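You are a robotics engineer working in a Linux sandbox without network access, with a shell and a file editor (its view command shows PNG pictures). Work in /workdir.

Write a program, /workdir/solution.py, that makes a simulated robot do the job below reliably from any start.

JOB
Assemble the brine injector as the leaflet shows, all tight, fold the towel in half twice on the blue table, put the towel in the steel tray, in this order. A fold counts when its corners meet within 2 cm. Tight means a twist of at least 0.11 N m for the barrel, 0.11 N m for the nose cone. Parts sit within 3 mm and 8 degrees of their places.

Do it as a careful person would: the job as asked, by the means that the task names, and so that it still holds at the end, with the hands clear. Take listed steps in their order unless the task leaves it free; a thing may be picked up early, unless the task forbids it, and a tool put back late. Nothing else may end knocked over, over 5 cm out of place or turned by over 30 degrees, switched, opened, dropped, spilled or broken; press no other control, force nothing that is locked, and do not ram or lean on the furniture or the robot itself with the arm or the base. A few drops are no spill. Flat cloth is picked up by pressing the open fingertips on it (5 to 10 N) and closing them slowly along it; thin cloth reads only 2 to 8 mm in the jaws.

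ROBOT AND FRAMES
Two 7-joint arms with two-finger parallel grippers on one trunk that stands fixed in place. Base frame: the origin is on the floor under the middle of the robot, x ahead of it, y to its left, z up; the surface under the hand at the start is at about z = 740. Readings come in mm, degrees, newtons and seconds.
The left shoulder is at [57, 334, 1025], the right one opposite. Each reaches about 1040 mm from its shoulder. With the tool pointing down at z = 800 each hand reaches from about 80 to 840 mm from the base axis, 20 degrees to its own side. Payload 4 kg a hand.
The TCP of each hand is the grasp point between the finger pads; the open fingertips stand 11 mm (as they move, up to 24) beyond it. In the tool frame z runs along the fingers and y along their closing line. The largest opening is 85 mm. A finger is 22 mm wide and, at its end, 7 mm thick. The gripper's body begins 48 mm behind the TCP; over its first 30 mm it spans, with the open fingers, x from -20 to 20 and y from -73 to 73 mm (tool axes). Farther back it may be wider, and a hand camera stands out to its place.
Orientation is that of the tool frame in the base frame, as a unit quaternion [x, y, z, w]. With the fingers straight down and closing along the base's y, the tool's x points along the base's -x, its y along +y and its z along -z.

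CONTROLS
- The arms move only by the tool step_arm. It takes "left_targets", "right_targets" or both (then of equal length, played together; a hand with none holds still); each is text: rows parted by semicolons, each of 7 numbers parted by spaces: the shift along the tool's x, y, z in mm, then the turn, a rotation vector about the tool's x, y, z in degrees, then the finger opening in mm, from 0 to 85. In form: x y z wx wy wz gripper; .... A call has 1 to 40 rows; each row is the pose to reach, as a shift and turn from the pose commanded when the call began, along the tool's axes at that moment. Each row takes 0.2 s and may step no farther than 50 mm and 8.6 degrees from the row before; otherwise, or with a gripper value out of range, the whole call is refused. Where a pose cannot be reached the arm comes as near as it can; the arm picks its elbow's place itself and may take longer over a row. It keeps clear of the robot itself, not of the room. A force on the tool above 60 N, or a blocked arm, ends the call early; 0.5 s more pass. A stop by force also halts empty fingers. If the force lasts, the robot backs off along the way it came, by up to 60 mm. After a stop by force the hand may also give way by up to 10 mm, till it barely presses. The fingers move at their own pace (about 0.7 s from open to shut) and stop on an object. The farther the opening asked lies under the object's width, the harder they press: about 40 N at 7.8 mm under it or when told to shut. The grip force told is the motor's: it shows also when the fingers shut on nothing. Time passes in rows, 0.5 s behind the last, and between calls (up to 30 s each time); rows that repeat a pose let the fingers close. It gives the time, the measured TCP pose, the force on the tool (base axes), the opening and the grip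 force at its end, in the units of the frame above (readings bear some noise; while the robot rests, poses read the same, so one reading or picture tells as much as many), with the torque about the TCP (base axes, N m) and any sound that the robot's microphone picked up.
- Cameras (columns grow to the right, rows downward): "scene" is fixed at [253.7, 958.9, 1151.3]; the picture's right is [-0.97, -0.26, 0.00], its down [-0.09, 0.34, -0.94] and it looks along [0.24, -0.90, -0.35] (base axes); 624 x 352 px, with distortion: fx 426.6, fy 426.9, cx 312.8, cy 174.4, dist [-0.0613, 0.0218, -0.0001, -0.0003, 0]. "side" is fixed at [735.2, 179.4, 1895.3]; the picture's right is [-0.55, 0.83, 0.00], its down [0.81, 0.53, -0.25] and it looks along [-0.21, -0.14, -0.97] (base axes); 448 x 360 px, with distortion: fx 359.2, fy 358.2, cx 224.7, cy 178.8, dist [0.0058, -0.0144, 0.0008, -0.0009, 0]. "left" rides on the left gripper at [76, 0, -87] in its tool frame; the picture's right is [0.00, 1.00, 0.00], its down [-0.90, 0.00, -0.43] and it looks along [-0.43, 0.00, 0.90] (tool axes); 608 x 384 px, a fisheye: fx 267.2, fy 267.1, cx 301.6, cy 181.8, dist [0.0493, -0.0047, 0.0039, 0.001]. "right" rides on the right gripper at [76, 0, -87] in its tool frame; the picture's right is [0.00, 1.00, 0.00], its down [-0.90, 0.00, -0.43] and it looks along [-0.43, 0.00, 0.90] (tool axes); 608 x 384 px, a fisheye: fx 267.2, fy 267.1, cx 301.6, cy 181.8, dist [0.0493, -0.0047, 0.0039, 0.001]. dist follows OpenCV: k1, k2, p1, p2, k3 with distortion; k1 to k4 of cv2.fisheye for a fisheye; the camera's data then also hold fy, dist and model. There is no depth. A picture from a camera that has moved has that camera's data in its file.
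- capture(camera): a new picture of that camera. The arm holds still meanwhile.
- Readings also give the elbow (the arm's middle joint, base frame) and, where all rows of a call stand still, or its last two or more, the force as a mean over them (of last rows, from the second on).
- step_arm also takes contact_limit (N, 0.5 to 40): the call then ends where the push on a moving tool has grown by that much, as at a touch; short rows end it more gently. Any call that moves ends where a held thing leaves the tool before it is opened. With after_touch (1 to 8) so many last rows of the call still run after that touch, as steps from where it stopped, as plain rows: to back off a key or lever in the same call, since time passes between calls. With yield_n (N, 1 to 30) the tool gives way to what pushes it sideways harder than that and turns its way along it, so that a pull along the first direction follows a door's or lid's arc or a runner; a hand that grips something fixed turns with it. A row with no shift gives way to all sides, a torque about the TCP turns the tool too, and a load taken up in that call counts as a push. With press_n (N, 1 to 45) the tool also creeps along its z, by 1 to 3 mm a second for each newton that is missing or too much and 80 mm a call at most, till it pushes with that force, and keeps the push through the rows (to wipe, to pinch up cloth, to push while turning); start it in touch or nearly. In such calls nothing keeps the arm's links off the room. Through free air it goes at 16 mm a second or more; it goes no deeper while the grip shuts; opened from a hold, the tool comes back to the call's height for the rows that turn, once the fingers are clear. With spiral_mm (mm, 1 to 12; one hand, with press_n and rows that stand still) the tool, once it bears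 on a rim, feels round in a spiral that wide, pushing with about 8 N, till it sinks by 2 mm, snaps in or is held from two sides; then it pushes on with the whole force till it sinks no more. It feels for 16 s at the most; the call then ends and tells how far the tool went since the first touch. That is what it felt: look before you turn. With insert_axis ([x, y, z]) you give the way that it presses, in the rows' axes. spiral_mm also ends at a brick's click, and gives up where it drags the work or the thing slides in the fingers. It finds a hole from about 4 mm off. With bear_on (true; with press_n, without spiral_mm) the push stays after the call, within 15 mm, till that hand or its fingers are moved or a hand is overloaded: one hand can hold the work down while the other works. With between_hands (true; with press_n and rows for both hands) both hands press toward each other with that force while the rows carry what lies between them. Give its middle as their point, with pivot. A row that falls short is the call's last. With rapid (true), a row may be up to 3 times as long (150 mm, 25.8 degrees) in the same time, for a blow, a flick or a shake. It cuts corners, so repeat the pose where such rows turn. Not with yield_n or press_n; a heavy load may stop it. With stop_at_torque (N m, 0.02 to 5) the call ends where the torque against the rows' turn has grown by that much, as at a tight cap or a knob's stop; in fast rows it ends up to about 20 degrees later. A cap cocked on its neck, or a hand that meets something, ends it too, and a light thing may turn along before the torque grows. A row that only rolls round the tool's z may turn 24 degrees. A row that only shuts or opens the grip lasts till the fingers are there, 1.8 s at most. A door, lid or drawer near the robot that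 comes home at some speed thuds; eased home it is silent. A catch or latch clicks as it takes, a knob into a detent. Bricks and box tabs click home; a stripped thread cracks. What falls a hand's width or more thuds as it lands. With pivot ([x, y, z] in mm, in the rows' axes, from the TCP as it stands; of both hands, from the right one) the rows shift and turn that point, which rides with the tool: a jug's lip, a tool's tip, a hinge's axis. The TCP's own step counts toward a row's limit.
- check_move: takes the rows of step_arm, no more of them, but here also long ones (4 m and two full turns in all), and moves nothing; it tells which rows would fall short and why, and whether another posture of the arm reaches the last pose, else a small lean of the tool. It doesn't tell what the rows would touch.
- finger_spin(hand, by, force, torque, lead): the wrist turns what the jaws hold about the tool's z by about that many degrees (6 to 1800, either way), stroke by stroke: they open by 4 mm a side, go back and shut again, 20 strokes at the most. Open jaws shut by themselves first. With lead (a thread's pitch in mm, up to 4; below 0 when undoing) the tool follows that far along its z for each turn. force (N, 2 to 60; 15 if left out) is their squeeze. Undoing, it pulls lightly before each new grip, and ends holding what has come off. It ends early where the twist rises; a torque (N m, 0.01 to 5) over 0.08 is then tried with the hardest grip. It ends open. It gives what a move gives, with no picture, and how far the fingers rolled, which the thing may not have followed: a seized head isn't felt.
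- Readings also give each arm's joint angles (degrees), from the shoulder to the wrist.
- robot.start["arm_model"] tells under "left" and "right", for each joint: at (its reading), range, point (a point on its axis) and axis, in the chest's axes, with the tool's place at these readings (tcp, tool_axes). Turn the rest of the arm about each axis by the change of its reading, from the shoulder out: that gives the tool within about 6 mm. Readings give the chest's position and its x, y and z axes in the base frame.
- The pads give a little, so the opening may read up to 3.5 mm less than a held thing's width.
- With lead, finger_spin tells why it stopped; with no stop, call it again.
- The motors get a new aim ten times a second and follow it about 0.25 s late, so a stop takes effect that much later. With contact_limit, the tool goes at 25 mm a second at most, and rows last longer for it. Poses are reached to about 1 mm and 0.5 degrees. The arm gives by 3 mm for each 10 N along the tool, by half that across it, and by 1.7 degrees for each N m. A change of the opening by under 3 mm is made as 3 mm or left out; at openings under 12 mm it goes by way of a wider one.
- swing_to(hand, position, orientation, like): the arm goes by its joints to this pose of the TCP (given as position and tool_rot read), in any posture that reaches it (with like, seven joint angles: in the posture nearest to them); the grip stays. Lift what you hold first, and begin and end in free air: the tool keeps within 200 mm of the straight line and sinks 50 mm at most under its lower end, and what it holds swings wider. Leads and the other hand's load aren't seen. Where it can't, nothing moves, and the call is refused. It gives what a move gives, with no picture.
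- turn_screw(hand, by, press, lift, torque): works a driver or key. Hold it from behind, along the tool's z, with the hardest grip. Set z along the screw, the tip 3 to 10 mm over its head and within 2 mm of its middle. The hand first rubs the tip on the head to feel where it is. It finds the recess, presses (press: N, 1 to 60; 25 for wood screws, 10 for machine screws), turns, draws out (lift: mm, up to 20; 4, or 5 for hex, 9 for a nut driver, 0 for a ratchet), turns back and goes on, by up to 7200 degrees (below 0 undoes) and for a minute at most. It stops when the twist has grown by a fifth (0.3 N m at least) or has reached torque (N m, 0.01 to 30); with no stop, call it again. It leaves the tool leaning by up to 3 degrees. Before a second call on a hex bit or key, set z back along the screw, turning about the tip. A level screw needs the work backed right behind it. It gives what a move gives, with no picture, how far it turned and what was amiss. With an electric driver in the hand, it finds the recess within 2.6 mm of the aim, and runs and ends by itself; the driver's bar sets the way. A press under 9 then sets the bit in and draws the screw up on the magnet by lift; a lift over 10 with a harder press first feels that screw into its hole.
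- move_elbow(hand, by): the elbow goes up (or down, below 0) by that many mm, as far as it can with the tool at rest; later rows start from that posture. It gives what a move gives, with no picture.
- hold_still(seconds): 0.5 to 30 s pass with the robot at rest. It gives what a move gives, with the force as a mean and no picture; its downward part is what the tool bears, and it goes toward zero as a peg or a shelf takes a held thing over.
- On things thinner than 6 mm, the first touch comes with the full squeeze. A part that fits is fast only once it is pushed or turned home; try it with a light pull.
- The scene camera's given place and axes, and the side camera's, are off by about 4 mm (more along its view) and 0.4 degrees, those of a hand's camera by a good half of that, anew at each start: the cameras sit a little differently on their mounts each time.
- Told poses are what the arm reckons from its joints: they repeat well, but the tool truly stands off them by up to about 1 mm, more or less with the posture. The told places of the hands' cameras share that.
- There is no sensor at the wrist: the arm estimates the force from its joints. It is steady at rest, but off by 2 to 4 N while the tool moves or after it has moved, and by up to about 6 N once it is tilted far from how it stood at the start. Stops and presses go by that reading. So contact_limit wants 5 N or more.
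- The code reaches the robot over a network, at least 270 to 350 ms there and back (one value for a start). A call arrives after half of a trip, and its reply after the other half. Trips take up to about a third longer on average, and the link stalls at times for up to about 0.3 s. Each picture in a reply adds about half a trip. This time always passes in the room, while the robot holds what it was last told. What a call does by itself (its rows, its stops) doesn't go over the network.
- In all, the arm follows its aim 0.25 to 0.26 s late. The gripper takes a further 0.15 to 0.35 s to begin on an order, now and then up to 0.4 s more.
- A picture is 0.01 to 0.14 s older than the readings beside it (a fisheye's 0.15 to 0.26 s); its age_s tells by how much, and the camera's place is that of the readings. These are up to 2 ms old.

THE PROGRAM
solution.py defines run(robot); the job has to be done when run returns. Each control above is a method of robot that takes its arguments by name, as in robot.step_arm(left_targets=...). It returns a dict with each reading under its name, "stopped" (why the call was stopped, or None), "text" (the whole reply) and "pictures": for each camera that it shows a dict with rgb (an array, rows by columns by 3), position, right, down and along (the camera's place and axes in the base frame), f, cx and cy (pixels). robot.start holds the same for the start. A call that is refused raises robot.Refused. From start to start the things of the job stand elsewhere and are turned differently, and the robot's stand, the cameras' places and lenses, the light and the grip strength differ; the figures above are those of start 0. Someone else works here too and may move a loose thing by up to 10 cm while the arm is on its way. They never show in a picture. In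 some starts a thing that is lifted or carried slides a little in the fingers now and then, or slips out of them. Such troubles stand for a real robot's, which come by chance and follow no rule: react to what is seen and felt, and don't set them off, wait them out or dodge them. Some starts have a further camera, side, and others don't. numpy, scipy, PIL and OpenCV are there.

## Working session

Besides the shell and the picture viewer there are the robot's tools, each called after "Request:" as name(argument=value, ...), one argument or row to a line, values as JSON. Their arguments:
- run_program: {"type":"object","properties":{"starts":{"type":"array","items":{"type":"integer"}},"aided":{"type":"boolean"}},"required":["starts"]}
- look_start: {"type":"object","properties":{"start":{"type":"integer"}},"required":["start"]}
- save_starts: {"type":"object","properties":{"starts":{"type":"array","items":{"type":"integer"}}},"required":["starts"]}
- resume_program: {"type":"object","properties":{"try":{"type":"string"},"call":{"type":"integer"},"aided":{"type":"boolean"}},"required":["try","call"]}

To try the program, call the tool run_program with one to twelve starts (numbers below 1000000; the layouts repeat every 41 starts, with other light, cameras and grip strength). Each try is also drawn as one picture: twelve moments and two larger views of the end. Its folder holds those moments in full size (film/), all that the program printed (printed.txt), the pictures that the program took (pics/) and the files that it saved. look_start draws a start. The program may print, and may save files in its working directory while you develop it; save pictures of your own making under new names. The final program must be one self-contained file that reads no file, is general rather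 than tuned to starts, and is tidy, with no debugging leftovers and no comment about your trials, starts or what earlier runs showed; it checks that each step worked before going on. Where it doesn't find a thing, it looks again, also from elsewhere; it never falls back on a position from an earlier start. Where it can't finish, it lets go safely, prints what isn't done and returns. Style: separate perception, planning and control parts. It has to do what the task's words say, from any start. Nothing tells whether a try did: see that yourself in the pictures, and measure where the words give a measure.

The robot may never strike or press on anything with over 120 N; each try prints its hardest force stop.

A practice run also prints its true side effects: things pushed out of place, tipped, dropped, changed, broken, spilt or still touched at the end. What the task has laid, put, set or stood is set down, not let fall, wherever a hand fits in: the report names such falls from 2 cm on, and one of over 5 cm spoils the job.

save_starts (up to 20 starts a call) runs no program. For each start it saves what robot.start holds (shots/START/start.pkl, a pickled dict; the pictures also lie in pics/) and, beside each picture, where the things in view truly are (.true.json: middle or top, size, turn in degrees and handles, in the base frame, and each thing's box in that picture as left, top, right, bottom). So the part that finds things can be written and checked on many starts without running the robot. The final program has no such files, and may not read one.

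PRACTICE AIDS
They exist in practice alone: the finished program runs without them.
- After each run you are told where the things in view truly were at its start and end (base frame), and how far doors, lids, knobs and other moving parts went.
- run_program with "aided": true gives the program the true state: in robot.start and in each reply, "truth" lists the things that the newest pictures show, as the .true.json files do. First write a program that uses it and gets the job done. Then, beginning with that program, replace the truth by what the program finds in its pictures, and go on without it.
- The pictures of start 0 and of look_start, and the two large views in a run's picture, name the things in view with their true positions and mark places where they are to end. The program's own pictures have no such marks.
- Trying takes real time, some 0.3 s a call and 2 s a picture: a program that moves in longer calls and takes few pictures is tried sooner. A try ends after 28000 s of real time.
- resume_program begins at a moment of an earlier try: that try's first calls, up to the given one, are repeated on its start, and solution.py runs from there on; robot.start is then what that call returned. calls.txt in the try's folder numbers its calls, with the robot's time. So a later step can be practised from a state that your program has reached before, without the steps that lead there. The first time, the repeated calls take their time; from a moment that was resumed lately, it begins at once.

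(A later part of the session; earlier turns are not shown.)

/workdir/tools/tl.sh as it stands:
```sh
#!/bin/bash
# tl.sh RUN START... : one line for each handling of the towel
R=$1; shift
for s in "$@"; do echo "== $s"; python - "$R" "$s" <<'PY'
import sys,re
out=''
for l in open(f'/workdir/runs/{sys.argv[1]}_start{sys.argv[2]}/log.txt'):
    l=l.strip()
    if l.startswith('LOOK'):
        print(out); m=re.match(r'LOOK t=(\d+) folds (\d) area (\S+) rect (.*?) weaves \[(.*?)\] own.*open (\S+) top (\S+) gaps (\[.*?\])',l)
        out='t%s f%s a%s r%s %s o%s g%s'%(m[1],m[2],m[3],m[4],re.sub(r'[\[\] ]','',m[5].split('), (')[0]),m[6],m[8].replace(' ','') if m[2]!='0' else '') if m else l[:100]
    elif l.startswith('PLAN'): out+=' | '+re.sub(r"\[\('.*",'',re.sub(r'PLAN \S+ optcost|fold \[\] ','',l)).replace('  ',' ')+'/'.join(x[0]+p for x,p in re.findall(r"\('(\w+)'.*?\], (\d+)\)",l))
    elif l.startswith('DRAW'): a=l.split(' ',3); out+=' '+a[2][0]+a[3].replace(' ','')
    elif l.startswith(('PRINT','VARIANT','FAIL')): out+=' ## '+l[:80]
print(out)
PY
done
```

```bash
cd /workdir && tools/tl.sh 013 2 5 7 12 16 19 4 8 | cut -c1-200
```

```text
== 2
 ## VARIANT (80, 10, 20, 80, 10, 20, 80)
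t26 f0 a0.30 r215 174 0.62 (1,1,1,0.0,0.2,0.0,0.0) o0.27 g |  32.9 span 0 drop 405 lean 0 front -28 way -60 r14 T[2.3] T[2.3] T[2.3]
t62 f0 a0.45 r298 150 0.53 (12,5,3,0.2,0.0,0.6,0.1) o0.43 g |  37.2 span 0 drop 405 lean 0 front -46 way -60 r14 T[2.9] T[2.9] T[2.9]
t102 f0 a0.42 r338 128 0.66 (3,3,1,0.1,0.0,0.3,0.0) o0.41 g |  35.9 span 0 drop 405 lean 0 front -54 way -60 r14 F[0.0]
t126 f0 a0.43 r326 128 0.70 (2,2,1,0.0,0.0,0.2,0.0 o0.41 g |  32.9 span 0 drop 405 lean 0 front -60 way -60 r14 T[2.0] T[2.0] T[2.0]
t162 f0 a0.76 r308 280 0.79 (40,7,7,0.0,1.0,0.3,0.9) o0.77 g |  24.6 span 263 drop 249 lean 0 front -99 way 0 r14/l0 T[2.3,2.3] T[2.3,2.3] T[2.9,2.3]
t204 f0 a0.91 r354 269 0.95 (40,8,5,0.2,0.8,1.0,0.0) o0.86 g |  8.1 fold [350. 145.] span 304 drop 124 lean 0 front 1 way 0 r0/l0 T[2.3,2.3] T[2.3,2.3] T[2.3,2.3]
t235 f1 a0.52 r361 148 0.99 (24,8,3,0.5,0.5,1.0,1.0) o0.49 g[4,24,336,337,354,355] |  0.0 fold [145. 175.] span 100 drop 135 lean 0 front -91 way -90 l14/r0 ## PRINT At the towel: the arms are in each
t248 f1 a0.52 r361 148 0.99 (24,8,3,0.5,0.5,1.0,1.0) o0.49 g[4,24,336,337,354,355] |  1.9 fold [145. 175.] span 100 drop 135 lean 0 front -91 way -90 l14/r0 ## PRINT At the towel: the arms are in each
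t261 f1 a0.52 r361 148 0.99 (24,8,3,0.5,0.5,1.0,1.0) o0.49 g[4,24,336,337,354,355] |  1.3 fold [145. 175.] span 100 drop 135 lean 0 front -91 way -90 l14/r0 ## PRINT At the towel: the arms are in each
t273 f1 a0.52 r361 148 0.99 (24,8,3,0.5,0.5,1.0,1.0) o0.49 g[4,24,336,337,354,355] |  3.0 fold [145. 175.] span 100 drop 135 lean 0 front 89 way 90 r0/l26 ## PRINT At the towel: the arms are in each o
t286 f1 a0.52 r361 148 0.99 (24,8,3,0.5,0.5,1.0,1.0) o0.49 g[4,24,336,337,354,355] |  1.8 fold [145. 175.] span 100 drop 135 lean 0 front 89 way 60 r0/l26 ## PRINT At the towel: the arms are in each o
t298 f1 a0.52 r361 147 0.99 (24,8,3,0.5,0.5,1.0,1.0) o0.49 g[4,24,336,337,354,355] |  0.6 fold [145. 175.] span 100 drop 135 lean 0 front 89 way 90 r0/l26 ## PRINT At the towel: the arms are in each o
t309 f1 a0.52 r361 148 0.99 (24,8,3,0.5,0.5,1.0,1.0) o0.49 g[4,24,336,337,354,355] |  0.5 fold [145. 175.] span 100 drop 135 lean 0 front 89 way 90 r0/l26 T[7.2,4.8] T[7.2,4.8] T[7.5,4.8]
t363 f2 a0.27 r185 149 1.00 (9,3,3,0.5,0.0,0.2,0.4) o0.25 g[6,25,25,28,41,44] |  3.1 span 0 drop 103 lean 0 front 89 way 167 r0 T[11.6] T[8.1] T[8.1]
t401 f2 a0.18 r146 138 0.92 (6,2,3,0.0,0.0,0.0,0.0) o0.2 g[6,14,31,33,35,39] |  41.9 span 0 drop 405 lean 0 front 117 way 90 r0 T[2.3] T[2.3] T[2.3]
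t435 f0 a0.39 r322 137 0.60 (5,2,4,0.0,0.0,0.0,0.0) o0.37 g |  47.5 span 0 drop 405 lean 0 front -143 way -60 r14 T[9.6] T[10.0] T[10.0]
t471 f0 a0.46 r258 145 0.47 (14,4,6,0.0,0.9,0.3,0.0 o0.48 g |  30.5 span 210 drop 307 lean 30 front -165 way -90 l14/r14 T[2.0,2.3] T[1.6,2.0] T[1.6,2.0]
t517 f0 a0.87 r314 289 0.95 (43,7,7,0.9,0.1,0.1,0.4) o0.83 g |  8.7 fold [290. 175.] span 245 drop 154 lean 0 front 94 way 90 r0/l0 T[2.3,2.3] T[2.3,2.3] ## PRINT time up
== 5
 ## VARIANT (70, 10, 0, 66, 10, 0, 32)
t28 f0 a0.32 r199 179 0.88 (1,1,1,0.2,0.0,0.0,0.2 o0.3 g |  31.5 span 0 drop 405 lean 0 front -52 way -90 r0 T[2.3] T[2.3] T[2.3]
t67 f0 a0.58 r351 194 0.51 (14,5,5,0.4,0.0,0.1,0.4 o0.56 g |  32.0 span 0 drop 405 lean 0 front -86 way -90 r0 T[2.3] T[2.3] T[2.3]
t109 f0 a0.56 r367 153 0.70 (15,6,6,0.0,0.5,0.0,0.0) o0.54 g |  38.2 span 102 drop 345 lean 30 front -129 way 180 l26/r14 T[2.1,8.3] T[2.1,8.3] T[2.1,8.8]
t175 f0 a0.53 r320 176 0.68 (8,4,3,0.0,0.1,0.0,0.4 o0.51 g |  38.2 span 0 drop 405 lean 0 front -53 way -90 r0 T[2.9] T[2.3] T[2.9]
t211 f0 a0.38 r264 176 0.70 (2,1,2,0.1,0.0,0.2,0.0 o0.36 g |  45.2 span 0 drop 405 lean 0 front -107 way -90 r0 T[2.3] T[2.3] T[2.3]
t252 f0 a0.46 r239 201 0.69 (4,2,3,0.0,0.0,0.0,0.0 o0.47 g |  32.1 span 0 drop 405 lean 0 front -112 way -90 r0 T[2.3] T[2.3] T[2.3]
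t298 f0 a0.58 r281 205 0.51 (14,6,5,0.5,0.0,0.2,0.0) o0.59 g |  30.9 span 138 drop 329 lean 0 front 42 way 0 r14/l0 T[2.1,2.1] T[2.1,2.1] T[2.1,2.1]
t352 f0 a0.80 r328 262 0.67 (33,7,6,0.6,0.0,0.4,0.0) o0.79 g |  31.2 span 263 drop 180 lean 0 front 93 way 90 r0/l0 F[3.6,0.0]
t385 f0 a0.76 r321 252 0.71 (32,8,6,0.5,0.0,0.0,0.7 o0.76 g |  35.1 span 0 drop 405 lean 30 front 77 way 90 r0 T[2.1] T[2.1] T[2.1]
t428 f0 a0.34 r287 134 0.48 (4,2,2,0.0,0.0,0.0,0.2) o0.36 g |  33.1 span 0 drop 405 lean 30 front 69 way 90 r14 T[3.1] T[2.9] T[2.9]
t473 f0 a0.41 r201 195 0.34 (3,3,1,0.0,0.0,0.4,0.0 o0.42 g |  40.1 span 0 drop 405 lean 30 front 132 way 90 r0 T[2.9] T[2.3] T[2.3]
t513 f0 a0.37 r303 125 0.63 (4,3,2,0.0,0.0,0.0,0.1 o0.35 g |  37.8 span 0 drop 405 lean 55 front -39 way -90 r0 T[2.9] T[2.9] T[2.9] ## PRINT time up
== 7
 ## VARIANT (85, 14, 20, 80, 10, -15, 80)
t31 f0 a0.33 r206 178 0.74  o0.31 g |  37.1 span 0 drop 405 lean 0 front -47 way -60 l14 T[2.2] T[2.2] T[2.2]
t72 f0 a0.65 r316 187 0.72 (26,7,5,0.0,0.8,0.9,0.0) o0.63 g |  24.3 span 263 drop 249 lean 0 front -86 way 0 r14/l0 F[1.9,0.0]
t104 f0 a0.64 r305 194 0.75 (24,7,5,0.0,0.6,0.9,0.1) o0.64 g |  24.6 span 263 drop 249 lean 0 front -84 way 0 r14/l0 T[3.0,2.2] T[3.0,2.2] T[3.0,2.2]
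t140 f0 a0.89 r355 266 0.92 (39,8,5,0.1,0.6,0.9,0.0) o0.83 g |  22.9 span 263 drop 249 lean 0 front -2 way 0 r0/l0 T[2.2,2.2] T[2.2,2.2] T[2.2,2.2]
t185 f0 a0.89 r355 266 0.92 (41,8,6,0.1,0.8,0.8,0.4) o0.84 g |  26.1 span 225 drop 262 lean 0 front 2 way 0 r0/l0 T[2.2,2.2] T[2.2,2.2] T[2.2,2.2]
t246 f0 a0.88 r350 270 0.89 (36,8,6,0.9,0.0,0.8,0.0) o0.84 g |  24.3 span 210 drop 307 lean 0 front -89 way 0 r14/l0 T[2.2,2.2] T[2.2,1.9] T[2.2,2.2]
t295 f0 a0.84 r331 259 1.00 (41,8,6,0.8,0.2,0.9,0.8) o0.78 g |  22.9 span 210 drop 307 lean 0 front -1 way 0 r0/l0 T[2.2,1.9] T[2.2,1.9] T[2.2,2.2]
t334 f0 a0.85 r328 272 0.92 (37,8,6,0.8,0.2,0.9,0.0) o0.81 g |  23.4 span 210 drop 307 lean 0 front -1 way 0 r0/l0 T[3.0,1.5] T[3.0,1.5] T[3.0,1.5]
t371 f0 a0.83 r329 261 0.97 (39,8,6,0.1,0.4,0.7,1.0) o0.78 g |  21.7 span 302 drop 243 lean 0 front 94 way 0 r0/l0 T[2.2,3.0] T[2.2,3.0] T[2.2,3.0]
t411 f0 a0.81 r324 258 0.99 (42,7,6,0.0,0.9,0.9,0.9) o0.75 g |  23.2 span 263 drop 249 lean 0 front 2 way 0 r0/l0 T[8.9,2.2] T[8.9,2.2] T[8.9,2.2]
t443 f0 a0.72 r324 226 0.96 (30,8,5,0.2,0.8,0.0,0.2) o0.68 g |  30.1 span 302 drop 171 lean 0 front 0 way 0 r0/l0 T[4.1,2.2] T[4.1,2.2] T[4.4,2.2]
t483 f0 a0.49 r335 156 0.98 (23,8,3,0.4,0.2,0.1,0.9) o0.46 g |  25.8 span 263 drop 249 lean 30 front 178 way 180 l0/r0 F[0.0,8.5]
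t514 f0 a0.47 r327 153 0.94 (23,8,3,0.2,0.4,0.0,0.8) o0.45 g |  26.8 span 263 drop 249 lean 30 front 177 way 180 l0/r0 T[3.0,11.1] T[3.0,10.4] T[3.0,10.7] ## PRINT time up
== 12
 ## VARIANT (80, 7, 0, 80, 7, 0, 80)
t27 f0 a0.27 r199 167 0.65  o0.25 g |  29.2 span 0 drop 405 lean 30 front -36 way 90 r14 T[2.9] T[2.9] T[2.9]
t71 f0 a0.47 r331 172 0.52 (11,4,4,0.0,0.0,0.0,0.1 o0.45 g |  36.8 span 0 drop 405 lean 0 front 50 way 90 r0 T[4.0] T[4.0] T[4.0]
t113 f0 a0.39 r310 111 0.43 (2,2,1,0.0,0.0,0.0,0.0 o0.36 g |  38.9 span 0 drop 405 lean 0 front 55 way 90 r0 T[3.2] T[3.2] T[3.2]
t148 f0 a0.44 r324 158 0.71 (11,6,2,0.1,0.0,0.2,0.0) o0.4 g |  33.8 span 0 drop 405 lean 0 front 99 way 90 r0 T[2.9] T[2.9] T[2.9]
t191 f0 a0.46 r328 137 0.75 (13,7,3,0.0,0.2,0.6,0.2 o0.44 g |  26.4 span 186 drop 318 lean 0 front 19 way 0 r0/l0 T[2.9,4.5] T[2.9,4.5] T[3.2,4.0]
t244 f0 a0.38 r316 132 0.78 (7,6,2,0.0,0.1,0.7,0.0 o0.36 g |  24.9 span 186 drop 318 lean 0 front -13 way 0 r0/l0 T[1.9,2.4] T[1.9,2.4] T[1.9,2.4]
t283 f0 a0.79 r315 258 0.94 (31,7,6,0.2,0.8,0.8,0.0) o0.75 g |  19.7 span 263 drop 249 lean 0 front -4 way 0 r0/l0 T[2.4,2.4] T[2.4,2.4] T[2.4,2.4]
t318 f0 a0.83 r341 256 0.72 (39,8,6,0.8,0.8,1.0,0.0) o0.8 g |  5.9 fold [350. 145.] span 304 drop 124 lean 0 front 0 way 0 r0/l0 T[2.4,2.4] T[2.4,2.4] T[2.4,2.4]
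t353 f1 a0.52 r358 151 0.93 (23,8,3,0.4,0.4,0.9,1.0) o0.49 g[13,13,344,347,355,358] |  0.3 fold [145. 175.] span 100 drop 135 lean 0 front -90 way -90 l26/r0 T[3.5,3.5] T[3.5,3.5] T[3.5,3.5]
t401 f2 a0.27 r183 154 1.00 (9,3,3,0.0,0.5,0.4,0.3) o0.25 g[11,14,22,25,25,27] |  2.6 span 0 drop 101 lean 0 front -89 way 2 r0 T[6.7] T[5.1] T[5.1]
t444 f2 a0.20 r154 149 0.92 (8,3,3,0.0,0.0,0.0,0.0) o0.21 g[10,14,14,18,18,23] |  38.4 span 0 drop 405 lean 55 front 151 way 120 r0
t454 f0 a0.19 r150 145 0.94 (8,3,3,0.0,0.0,0.0,0.0) o0.21 g |  36.9 span 0 drop 405 lean 0 front 138 way 90 r0 T[6.1] T[5.6] T[5.6]
t489 f0 a0.34 r207 152 0.59 (5,4,2,0.1,0.2,0.2,0.1 o0.3 g |  31.9 span 0 drop 405 lean 30 front -6 way 90 r0 T[1.6] T[1.9] T[1.9]
t535 f0 a0.43 r313 133 0.47 (14,7,5,0.2,0.0,0.3,0.0) o0.42 g |  43.6 span 102 drop 284 lean 0 front -130 way -90 l14/r0 ## PRINT time up
== 16
 ## VARIANT (70, 14, 20, 66, 14, 20, 32)
t32 f0 a0.36 r227 183 0.77 (2,1,2,0.0,0.0,0.2,0.0 o0.34 g |  29.6 span 0 drop 405 lean 0 front -60 way -60 l0 T[2.9] T[2.9] T[2.9]
t71 f0 a0.48 r339 127 0.60 (3,2,2,0.0,0.0,0.0,0.0 o0.46 g |  34.1 span 0 drop 405 lean 0 front -70 way -60 l0 T[2.4] T[2.4] T[2.4]
t107 f0 a0.44 r330 142 0.54 (2,1,2,0.1,0.0,0.1,0.0 o0.41 g |  48.3 span 0 drop 405 lean 0 front 169 way -60 l0 T[2.4] T[2.4] T[2.4]
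t150 f0 a0.48 r301 193 0.60 (4,3,2,0.1,0.2,0.1,0.0 o0.45 g |  35.0 span 0 drop 405 lean 0 front -58 way -60 l0 T[2.9] T[2.9] T[2.9]
t186 f0 a0.43 r316 144 0.65 (17,6,4,0.2,0.0,0.2,0.2) o0.41 g |  35.5 span 0 drop 405 lean 0 front -97 way -60 l0 T[1.9] T[1.6] T[1.6]
t224 f0 a0.35 r307 150 0.58 (10,5,3,0.0,0.1,0.6,0.3) o0.34 g |  43.6 span 0 drop 405 lean 0 front -96 way -60 l14 F[0.0]
t257 f0 a0.36 r331 143 0.52 (11,5,3,0.0,0.0,0.4,0.4) o0.36 g |  37.1 span 0 drop 405 lean 0 front -36 way -60 l0 T[2.4] T[2.4] T[2.4]
t296 f0 a0.32 r310 105 0.85 (6,5,2,0.0,0.0,0.2,0.4) o0.31 g |  39.7 span 0 drop 405 lean 0 front -80 way -60 l0 T[2.9] T[2.9] T[2.9]
t337 f0 a0.36 r341 118 0.80 (8,5,3,0.2,0.0,0.0,0.3) o0.35 g |  36.7 span 0 drop 405 lean 55 front -18 way -60 r14 T[3.1] T[2.9] T[2.9]
t375 f0 a0.54 r311 203 0.52 (8,3,3,0.5,0.0,0.0,0.2 o0.51 g |  37.2 span 0 drop 405 lean 30 front -81 way -60 r14 T[2.4] T[2.4] T[2.4]
t410 f0 a0.54 r342 171 0.49 (6,3,4,0.0,0.2,0.1,0.1 o0.51 g |  42.1 span 0 drop 405 lean 30 front -58 way -60 r14 T[2.4] T[2.4] T[2.4]
t446 f0 a0.51 r335 158 0.58 (21,7,4,0.1,0.2,0.1,0.8) o0.51 g |  28.4 span 225 drop 262 lean 30 front -116 way 0 r14/l14 T[3.6,2.4] T[3.6,1.9] T[3.6,1.9]
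t490 f0 a0.87 r353 255 0.90 (42,8,6,0.8,0.5,1.0,0.3) o0.83 g |  18.5 span 302 drop 243 lean 0 front 2 way 0 r0/l0 T[2.4,2.4] T[2.4,2.4] T[2.4,2.4]
t533 f0 a0.79 r357 235 0.88 (31,8,5,0.6,0.4,0.1,0.0) o0.76 g |  26.3 span 302 drop 207 lean 0 front 177 way 180 l0/r0 ## PRINT time up
== 19
 ## VARIANT (85, 10, 0, 85, 10, 20, 32)
t32 f0 a0.28 r185 167 0.52  o0.26 g |  29.6 span 0 drop 405 lean 0 front -68 way 0 l14 T[2.9] T[2.9] T[2.9]
t71 f0 a0.54 r304 175 0.50 (8,3,4,0.0,0.0,0.2,0.0 o0.52 g |  41.2 span 0 drop 405 lean 0 front 45 way 0 l14 T[12.0] T[12.0] T[12.0]
t109 f0 a0.39 r302 133 0.66 (6,3,3,0.2,0.0,0.1,0.1 o0.37 g |  34.0 span 0 drop 405 lean 0 front -31 way 0 l14 T[5.1] T[3.6] T[3.6]
t154 f0 a0.41 r290 146 0.68 (3,2,2,0.0,0.1,0.0,0.0) o0.4 g |  33.7 span 0 drop 405 lean 0 front 95 way 0 l14 T[2.5] T[2.5] T[2.5]
t192 f0 a0.48 r308 179 0.52 (15,5,5,0.0,0.0,0.0,0.2) o0.44 g |  33.6 span 0 drop 405 lean 0 front -20 way 0 l14 T[3.6] T[3.6] T[3.6]
t238 f0 a0.51 r256 180 0.62 (4,4,1,0.2,0.0,0.0,0.0 o0.48 g |  31.8 span 0 drop 405 lean 0 front -71 way 0 l14 T[2.1] T[1.5] T[1.5]
t278 f0 a0.38 r260 130 0.33 (1,1,1,0.1,0.0,0.0,0.0 o0.36 g |  35.3 span 0 drop 405 lean 0 front 13 way 0 l14 T[2.1] T[2.1] T[2.1]
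t318 f0 a0.41 r294 172 0.55 (17,6,4,0.4,0.0,0.1,0.8) o0.39 g |  31.8 span 138 drop 329 lean 0 front 10 way 0 r26/l0 T[2.5,2.9] T[2.5,2.9] T[2.5,2.9]
t363 f0 a0.46 r232 203 0.90 (8,2,4,0.6,0.0,0.3,0.0 o0.43 g |  30.5 span 0 drop 405 lean 0 front 43 way 0 l14 T[2.1] T[2.1] T[2.1]
t398 f0 a0.38 r293 107 0.46 (6,2,4,0.4,0.1,0.0,0.0 o0.37 g |  37.4 span 138 drop 329 lean 0 front 90 way 0 r0/l14
t450 f0 a0.38 r293 107 0.46 (6,2,4,0.1,0.4,0.0,0.0 o0.37 g |  36.9 span 138 drop 329 lean 0 front 90 way 0 r0/l14 T[2.9,3.6] T[2.5,3.2] T[2.5,3.6]
t526 f0 a0.57 r272 253 0.58 (18,4,5,0.8,0.0,0.6,0.1) o0.53 g |  26.7 span 174 drop 316 lean 30 front -33 way 0 r14/l0 ## PRINT time up
== 4
 ## VARIANT (80, 10, 20, 80, 10, 0, 80)
t34 f0 a0.26 r167 158 0.42 (1,1,1,0.1,0.0,0.0,0.0) o0.25 g |  28.3 span 0 drop 405 lean 0 front -51 way -60 r14 T[2.3] T[2.3] T[2.3]
t69 f0 a0.65 r319 274 0.50 (30,6,7,1.0,0.0,0.8,0.2) o0.63 g |  22.8 span 245 drop 303 lean 0 front -31 way 0 r0/l0 T[2.3,2.3] T[2.3,2.3] T[2.3,2.3]
t107 f0 a0.93 r326 297 0.93 (43,7,7,0.0,0.0,0.8,0.8) o0.89 g |  23.5 span 263 drop 249 lean 0 front -92 way 0 r0/l14 T[2.3,4.9] T[2.3,4.9] T[2.3,5.3]
t156 f0 a0.84 r327 268 0.95 (37,7,6,0.0,0.9,0.9,0.0) o0.81 g |  22.0 span 263 drop 249 lean 0 front -0 way 0 r0/l0 T[2.3,1.9] T[2.3,1.9] T[2.3,1.9]
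t191 f0 a0.91 r359 268 0.91 (40,8,6,0.8,0.9,1.0,0.0) o0.89 g |  18.1 span 302 drop 243 lean 0 front 1 way 0 r0/l0 T[2.3,2.3] T[2.3,2.3] T[2.3,2.3]
t225 f0 a0.92 r359 269 0.93 (43,8,6,0.9,0.4,1.0,0.0) o0.9 g |  18.1 span 302 drop 243 lean 0 front -0 way 0 r0/l0 T[2.3,2.3] T[2.3,2.3] T[2.3,2.3]
t265 f0 a0.92 r358 269 0.94 (40,8,5,0.8,0.6,1.0,0.0) o0.89 g |  18.1 span 302 drop 243 lean 0 front -0 way 0 r0/l0 T[2.3,2.3] T[2.3,2.3] T[2.3,2.3]
t305 f0 a0.92 r358 268 0.94 (41,8,6,0.9,0.4,1.0,0.0) o0.89 g |  18.8 span 302 drop 243 lean 0 front 0 way 0 r0/l0 T[2.3,2.3] T[2.3,2.3] T[2.3,2.3]
t339 f0 a0.93 r359 268 0.94 (41,8,6,0.9,0.6,1.0,0.0) o0.9 g |  19.4 span 302 drop 243 lean 30 front 1 way 0 r0/l0 T[2.3,2.3] T[2.3,2.3] T[2.3,2.3]
t385 f0 a0.92 r358 269 0.93 (41,8,6,0.9,0.4,1.0,0.0) o0.9 g |  18.4 span 302 drop 243 lean 0 front -0 way 0 r0/l0 T[2.3,2.3] T[2.3,2.3] T[2.3,2.3]
t418 f0 a0.93 r359 269 0.94 (39,8,6,0.9,0.4,1.0,0.0) o0.91 g |  18.9 span 302 drop 243 lean 0 front 1 way 0 r0/l0 T[2.3,2.3] T[2.3,2.3] T[2.3,2.3]
t456 f0 a0.92 r358 268 0.94 (40,8,6,0.4,0.9,1.0,0.1) o0.89 g |  18.9 span 302 drop 243 lean 0 front 2 way 0 r0/l0 T[2.3,2.3] T[2.3,2.3] T[2.3,2.3]
t488 f0 a0.93 r359 269 0.94 (40,8,5,0.8,0.6,1.0,0.0) o0.88 g |  18.7 span 302 drop 243 lean 0 front -0 way 0 r0/l0 T[2.3,2.3] T[2.3,2.3] T[2.3,2.3]
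t537 f0 a0.92 r357 268 0.93 (42,8,6,0.9,0.4,1.0,0.0) o0.89 g |  19.1 span 302 drop 243 lean 30 front 0 way 0 r0/l0 ## PRINT time up
== 8
 ## VARIANT (60, 10, 20, 56, 10, 20, 80)
t32 f0 a0.32 r206 182 0.77 (2,1,2,0.0,0.0,0.2,0.0 o0.3 g |  27.4 span 0 drop 405 lean 30 front -42 way -60 r14 T[2.5] T[2.5] T[2.5]
t67 f0 a0.63 r330 160 0.51 (28,7,5,0.0,0.8,0.9,0.0) o0.61 g |  21.3 span 263 drop 249 lean 0 front -81 way 0 r0/l0 T[2.5,2.5] T[2.0,2.5] T[2.5,2.5]
t106 f0 a0.92 r354 267 1.00 (40,8,5,0.6,0.4,1.0,0.0) o0.9 g |  8.0 fold [350. 145.] span 304 drop 124 lean 0 front 0 way 0 r0/l0 T[2.5,2.5] T[2.5,2.5] T[2.5,2.5]
t144 f1 a0.49 r345 147 0.88 (23,8,3,0.5,0.2,0.9,1.0) o0.48 g[3,64,351,352,354,355] |  0.0 fold [145. 175.] span 100 drop 145 lean 0 front -90 way -90 l26/r0 T[3.6,10.4] T[3.6,10.4] T[3.6,10.4]
t196 f2 a0.28 r195 151 1.00 (12,4,3,0.2,0.4,0.6,0.6) o0.28 g[16,21,36,64,68,70] |  1.7 span 0 drop 137 lean 0 front -85 way 17 r0 T[6.7] T[6.4] T[5.9]
t242 f2 a0.24 r177 151 0.98 (9,3,3,0.0,0.0,0.0,0.0) o0.26 g[13,54,63,64,71,73]
```

```bash
cd /workdir && cat tmp/fk2.py; cat tools/fake.py | head -150; cat tmp/tv4.py tmp/co2.py
```

```text
CLOTH={}
def render(pic,F):
    if not CLOTH: return pic["rgb"]
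    v=View(pic); px=np.stack(np.meshgrid(np.arange(608),np.arange(384)),-1); P=v.on_level(px,742); q=CLOTH['pose'].inverse()@P; L,W=CLOTH['size']
    im=np.zeros((384,608,3))+v.table_colour; white=v.table_colour/TABLE_BLUE*0.85
    inside=(np.abs(q[...,0])<L/2)&(np.abs(q[...,1])<W/2)
    if CLOTH['cut']: inside&=(q[...,0]+q[...,1]<CLOTH['cut'])
    cell=CELL if CLOTH.get('long',L>W) else CELL[::-1]
    st=(np.abs((q[...,:2]+(L/2,W/2))%cell-cell/2)<4).any(-1)
    im[inside]=white; im[inside&st]=white*(0.85,0.3,0.3)
    return np.clip(im,0,255).astype(np.uint8)
_h=TowelWork.handle
def _handle(self,options,outline):
    n=len(self.folds)
    r=_h(self,options,outline)
    if r:
        span=norm(r.stages[-1][0].point-r.stages[-1][-1].point)
        size=(r.folded[1]+4,r.folded[0]+4) if r.folded else (self.folds[-1][1]+4,self.folds[-1][0]+4) if n else (290,350) if span>270 else (350,290)
        CLOTH.update(pose=on_table(*self.spot[:2],bearing(self.spine)),size=size,cut=0)
    return r
TowelWork.handle=_handle
"""Kinematic stand-in for the robot: catches coding errors before a real try."""
import sys,pickle,json,glob,os,copy,time
import numpy as np
from scipy.spatial.transform import Rotation
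sys.path.insert(0,'/workdir/tools')
from truth import truth
class Refused(Exception): pass
class Fake:
    Refused=Refused; grip=cloth=2.5; spins=0
    def __init__(self,s,G):
        self.G=G; self.start=pickle.load(open(f'/workdir/shots/{s}/start.pkl','rb')); self.start['truth']=list(truth(s).values())
        self.r={k:v for k,v in self.start.items() if k not in('pictures','truth')}; self.r['stopped']=None; self.r['text']=''
        self.K={n:G['Kinematics'](self.start,n) for n in('left','right')}
    def pose(self,n): return self.G['Pose'](self.r[n+'_position'],Rotation.from_quat(self.r[n+'_tool_rot']).as_matrix())
    def swing_to(self,hand,position,orientation,like):
        self.r=dict(self.r); self.r['t']+=1.3+np.abs(np.array(like)-self.r[hand+'_joint angles']).max()/20
        self.r[hand+'_position']=position; self.r[hand+'_tool_rot']=orientation; self.r[hand+'_joint angles']=like; return self.r
    def step_arm(self,**kw):
        self.r=dict(self.r)
        for n in('left','right'):
            if n+'_targets' in kw:
                rows=np.array([[float(x) for x in r.split()] for r in kw[n+'_targets'].split(';')]); assert len(rows)<=40
                Ps=[self.G['Pose'](np.zeros(3))]+[self.G['Pose'](r[:3],self.G['from_rotvec'](r[3:6])) for r in rows]
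                g=np.max([a.gap(b) for a,b in zip(Ps,Ps[1:])],axis=0)
                if g[0]>50 or g[1]>8.6: print('FAKE: row too long',g); raise Refused('row')
                for r_ in Ps[1:-1]:
                    q,c=self.K[n].postures([self.pose(n)@r_]); c=c[0]+np.abs(q[0]-self.r[n+'_joint angles']).max(-1)/3
                    if np.isfinite(c.min()): self.r[n+'_joint angles']=q[0,c.argmin()].tolist()
                P=self.pose(n)@self.G['Pose'](rows[-1,:3],self.G['from_rotvec'](rows[-1,3:6]))
                self.r[n+'_position']=P.p.tolist(); self.r[n+'_tool_rot']=Rotation.from_matrix(P.R).as_quat().tolist(); self.r[n+'_gripper_width']=max(rows[-1,6],self.grip if n=='left' else self.cloth)
                q,c=self.K[n].postures([P]); c=c[0]+np.abs(q[0]-self.r[n+'_joint angles']).max(-1)/3
                if np.isinf(c.min()): print('FAKE: out of reach',n,P.p)
                else: self.r[n+'_joint angles']=q[0,c.argmin()].tolist()
        self.r['t']+=1.0+0.2*len(rows); return self.r
    def check_move(self,**kw): return {'text':'every row is in reach','stopped':None}
    def hold_still(self,**kw): return self.r
    def finger_spin(self,**kw):
        self.spins+=1; r=dict(self.r); r['t']+=65 if self.spins%2 else 5; self.r=dict(r); r.update({'stopped':'twist','text':'fingers rolled: %d'%(690 if self.spins%2 else 2)}); return r
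    def capture(self,camera):
        pic=dict(self.start['pictures'][camera]); G=self.G
        if camera in('left','right'):
            C=self.pose(camera)@G['CAMERA']; pic.update(position=C.p,right=C.R[:,0],down=C.R[:,1],along=C.R[:,2])
            if 'render' in G: pic['rgb']=G['render'](pic,self)
        return {'pictures':{camera:pic},'stopped':None,'text':''}
if __name__=='__main__':
    d='/workdir/tmp/fake/'+sys.argv[1]; os.makedirs(d,exist_ok=True); os.chdir(d)
    for s in sys.argv[1:]:
        for f in glob.glob('*.pkl'): os.remove(f)
        G={}; exec(compile(open(os.environ.get('SOL','/workdir/solution.py')).read(),'solution.py','exec'),G); t=time.time()
        F=Fake(int(s),G); G['SEED']=int(s); G['run'](F); print(s,'sim %.0f cpu %.1f'%(F.r['t'],time.time()-t),'swings',open('log.txt').read().count('swing_to'),[l.strip() for l in open('log.txt') if l.startswith('PRINT') or ('Error' in l or 'Failure' in l or 'Trouble' in l) and 'raise' not in l],flush=True)
import sys; sys.path.insert(0,'tools')
from common import *
ims=[]; size=int(os.environ.get('S',390)); cols=int(os.environ.get('C',4)); half=int(os.environ.get('H',215))
for a in sys.argv[1:]:
    run,s,n=a.split(':'); fs=files(int(run),int(s),'inspect*')
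    for f in [fs[int(i)] for i in n.split(',')]:
        v=loadv(f); t=v.truth['towel']; c=np.array(t['centre']); k=size/(2*half)
        im=np.ascontiguousarray(gam(rectify(v,vec(c[0]+half,c[1]+half,742),-Y,-X,2*half,2*half,k),0.9)[:size,:size,::-1])
        q=lambda p:(int((c[1]+half-p[1])*k),int((c[0]+half-p[0])*k))
        for i,p in enumerate(t['own_corners']):
            pp=v.on_level(v.project(np.array(p,float)),742); cv2.circle(im,q(pp),4,(0,0,0),1); cv2.putText(im,'%s%d'%('ABCD'[i],p[2]-740),(q(pp)[0]+5,q(pp)[1]-4),0,0.45,(0,0,0))
        ims.append(label(im,'%s:%s %s'%(run,s,os.path.basename(f)[:4])))
sheet(ims,cols)
import sys; sys.path.insert(0,'tools'); sys.path.insert(0,'tmp')
from co import *
import pickle
def cands(self):
    local, middle, found = lattice(*[np.arange(4.0, 38, 2)] * 2), self.points.mean(0), []
    patterns = np.exp(-0.5 * (np.abs(local - lattice(*[(17, 20, 23)] * 2)[:, None]).min(-1) / 4.5) ** 2)
    patterns, reach = units(patterns - patterns.mean(1, keepdims=True)), np.linalg.norm(self.points - middle, axis=1).max()
    for i in np.flatnonzero(self.free)[::2]:
        sides = self.points[(i + np.outer((1, -1), range(4, 22))) % len(self.points)]
        ways, (first, second) = units(sides[:, 9:].mean(1) - sides[:, :9].mean(1)), sides.mean(1)
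        if np.cross(*ways)[2] > 0.7:
            vertex = first + ways[0] * np.cross(second - first, ways[1])[2] / np.cross(*ways)[2]
            red = self.value("stripe", (vertex + local @ ways)[None])[0]
            found.append(((patterns @ unit(red - red.mean())).max(), norm(vertex - self.points[i]), np.cross(*ways)[2], norm(self.points[i] - middle) / reach, self.points[i], ways))
    found.sort(key=lambda c: -(c[0]-c[1]/40))
    return [c for k,c in enumerate(found) if all(norm(c[4]-b[4])>25 for b in found[:k])]
O=outlines(); rows=[]; ims=[]
for o in O:
    C=np.array([o.view.on_level(o.view.project(np.array(p,float)),742) for p in o.t['own_corners']]); o.C=C
    o.keep=cands(o)
    for f in o.keep: rows.append((np.linalg.norm((C-f[4])[:,:2],axis=1).min(),f[0]-f[1]/40,f[2],f[3],o.area/101500))
R=np.array(rows); print(len(O),len(R))
for lo,hi in itertools.pairwise([-1,0,0.1,0.2,0.3,0.4,0.5,0.6,0.7,0.8,1]):
    for name,m0 in (('small',R[:,4]<0.7),('big',R[:,4]>=0.7)):
        m=(R[:,1]>lo)&(R[:,1]<=hi)&m0; print(lo,hi,name,'n',m.sum(),'true',(R[m,0]<15).sum(),'near',(R[m,0]<45).sum(),end=' | ')
    print()
for o in O:
    if 0.36*101500<o.area<0.7*101500 and '013' in o.file:
        c=o.t['centre']; im=show_outline(o,c,220,220,o.t['own_corners']); s=220/440
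        for f in o.keep:
            if f[0]-f[1]/40>0.15:
                q=(int((c[1]+220-f[4][1])*s),int((c[0]+220-f[4][0])*s)); cv2.circle(im,q,7,(0,0,255),2); cv2.putText(im,'%.1f'%(f[0]-f[1]/40),(q[0]+6,q[1]+14),0,0.45,(0,255,255),1)
        ims.append(label(im,o.file[5:21]))
print(len(ims)); sheet(ims[:48],8)
```

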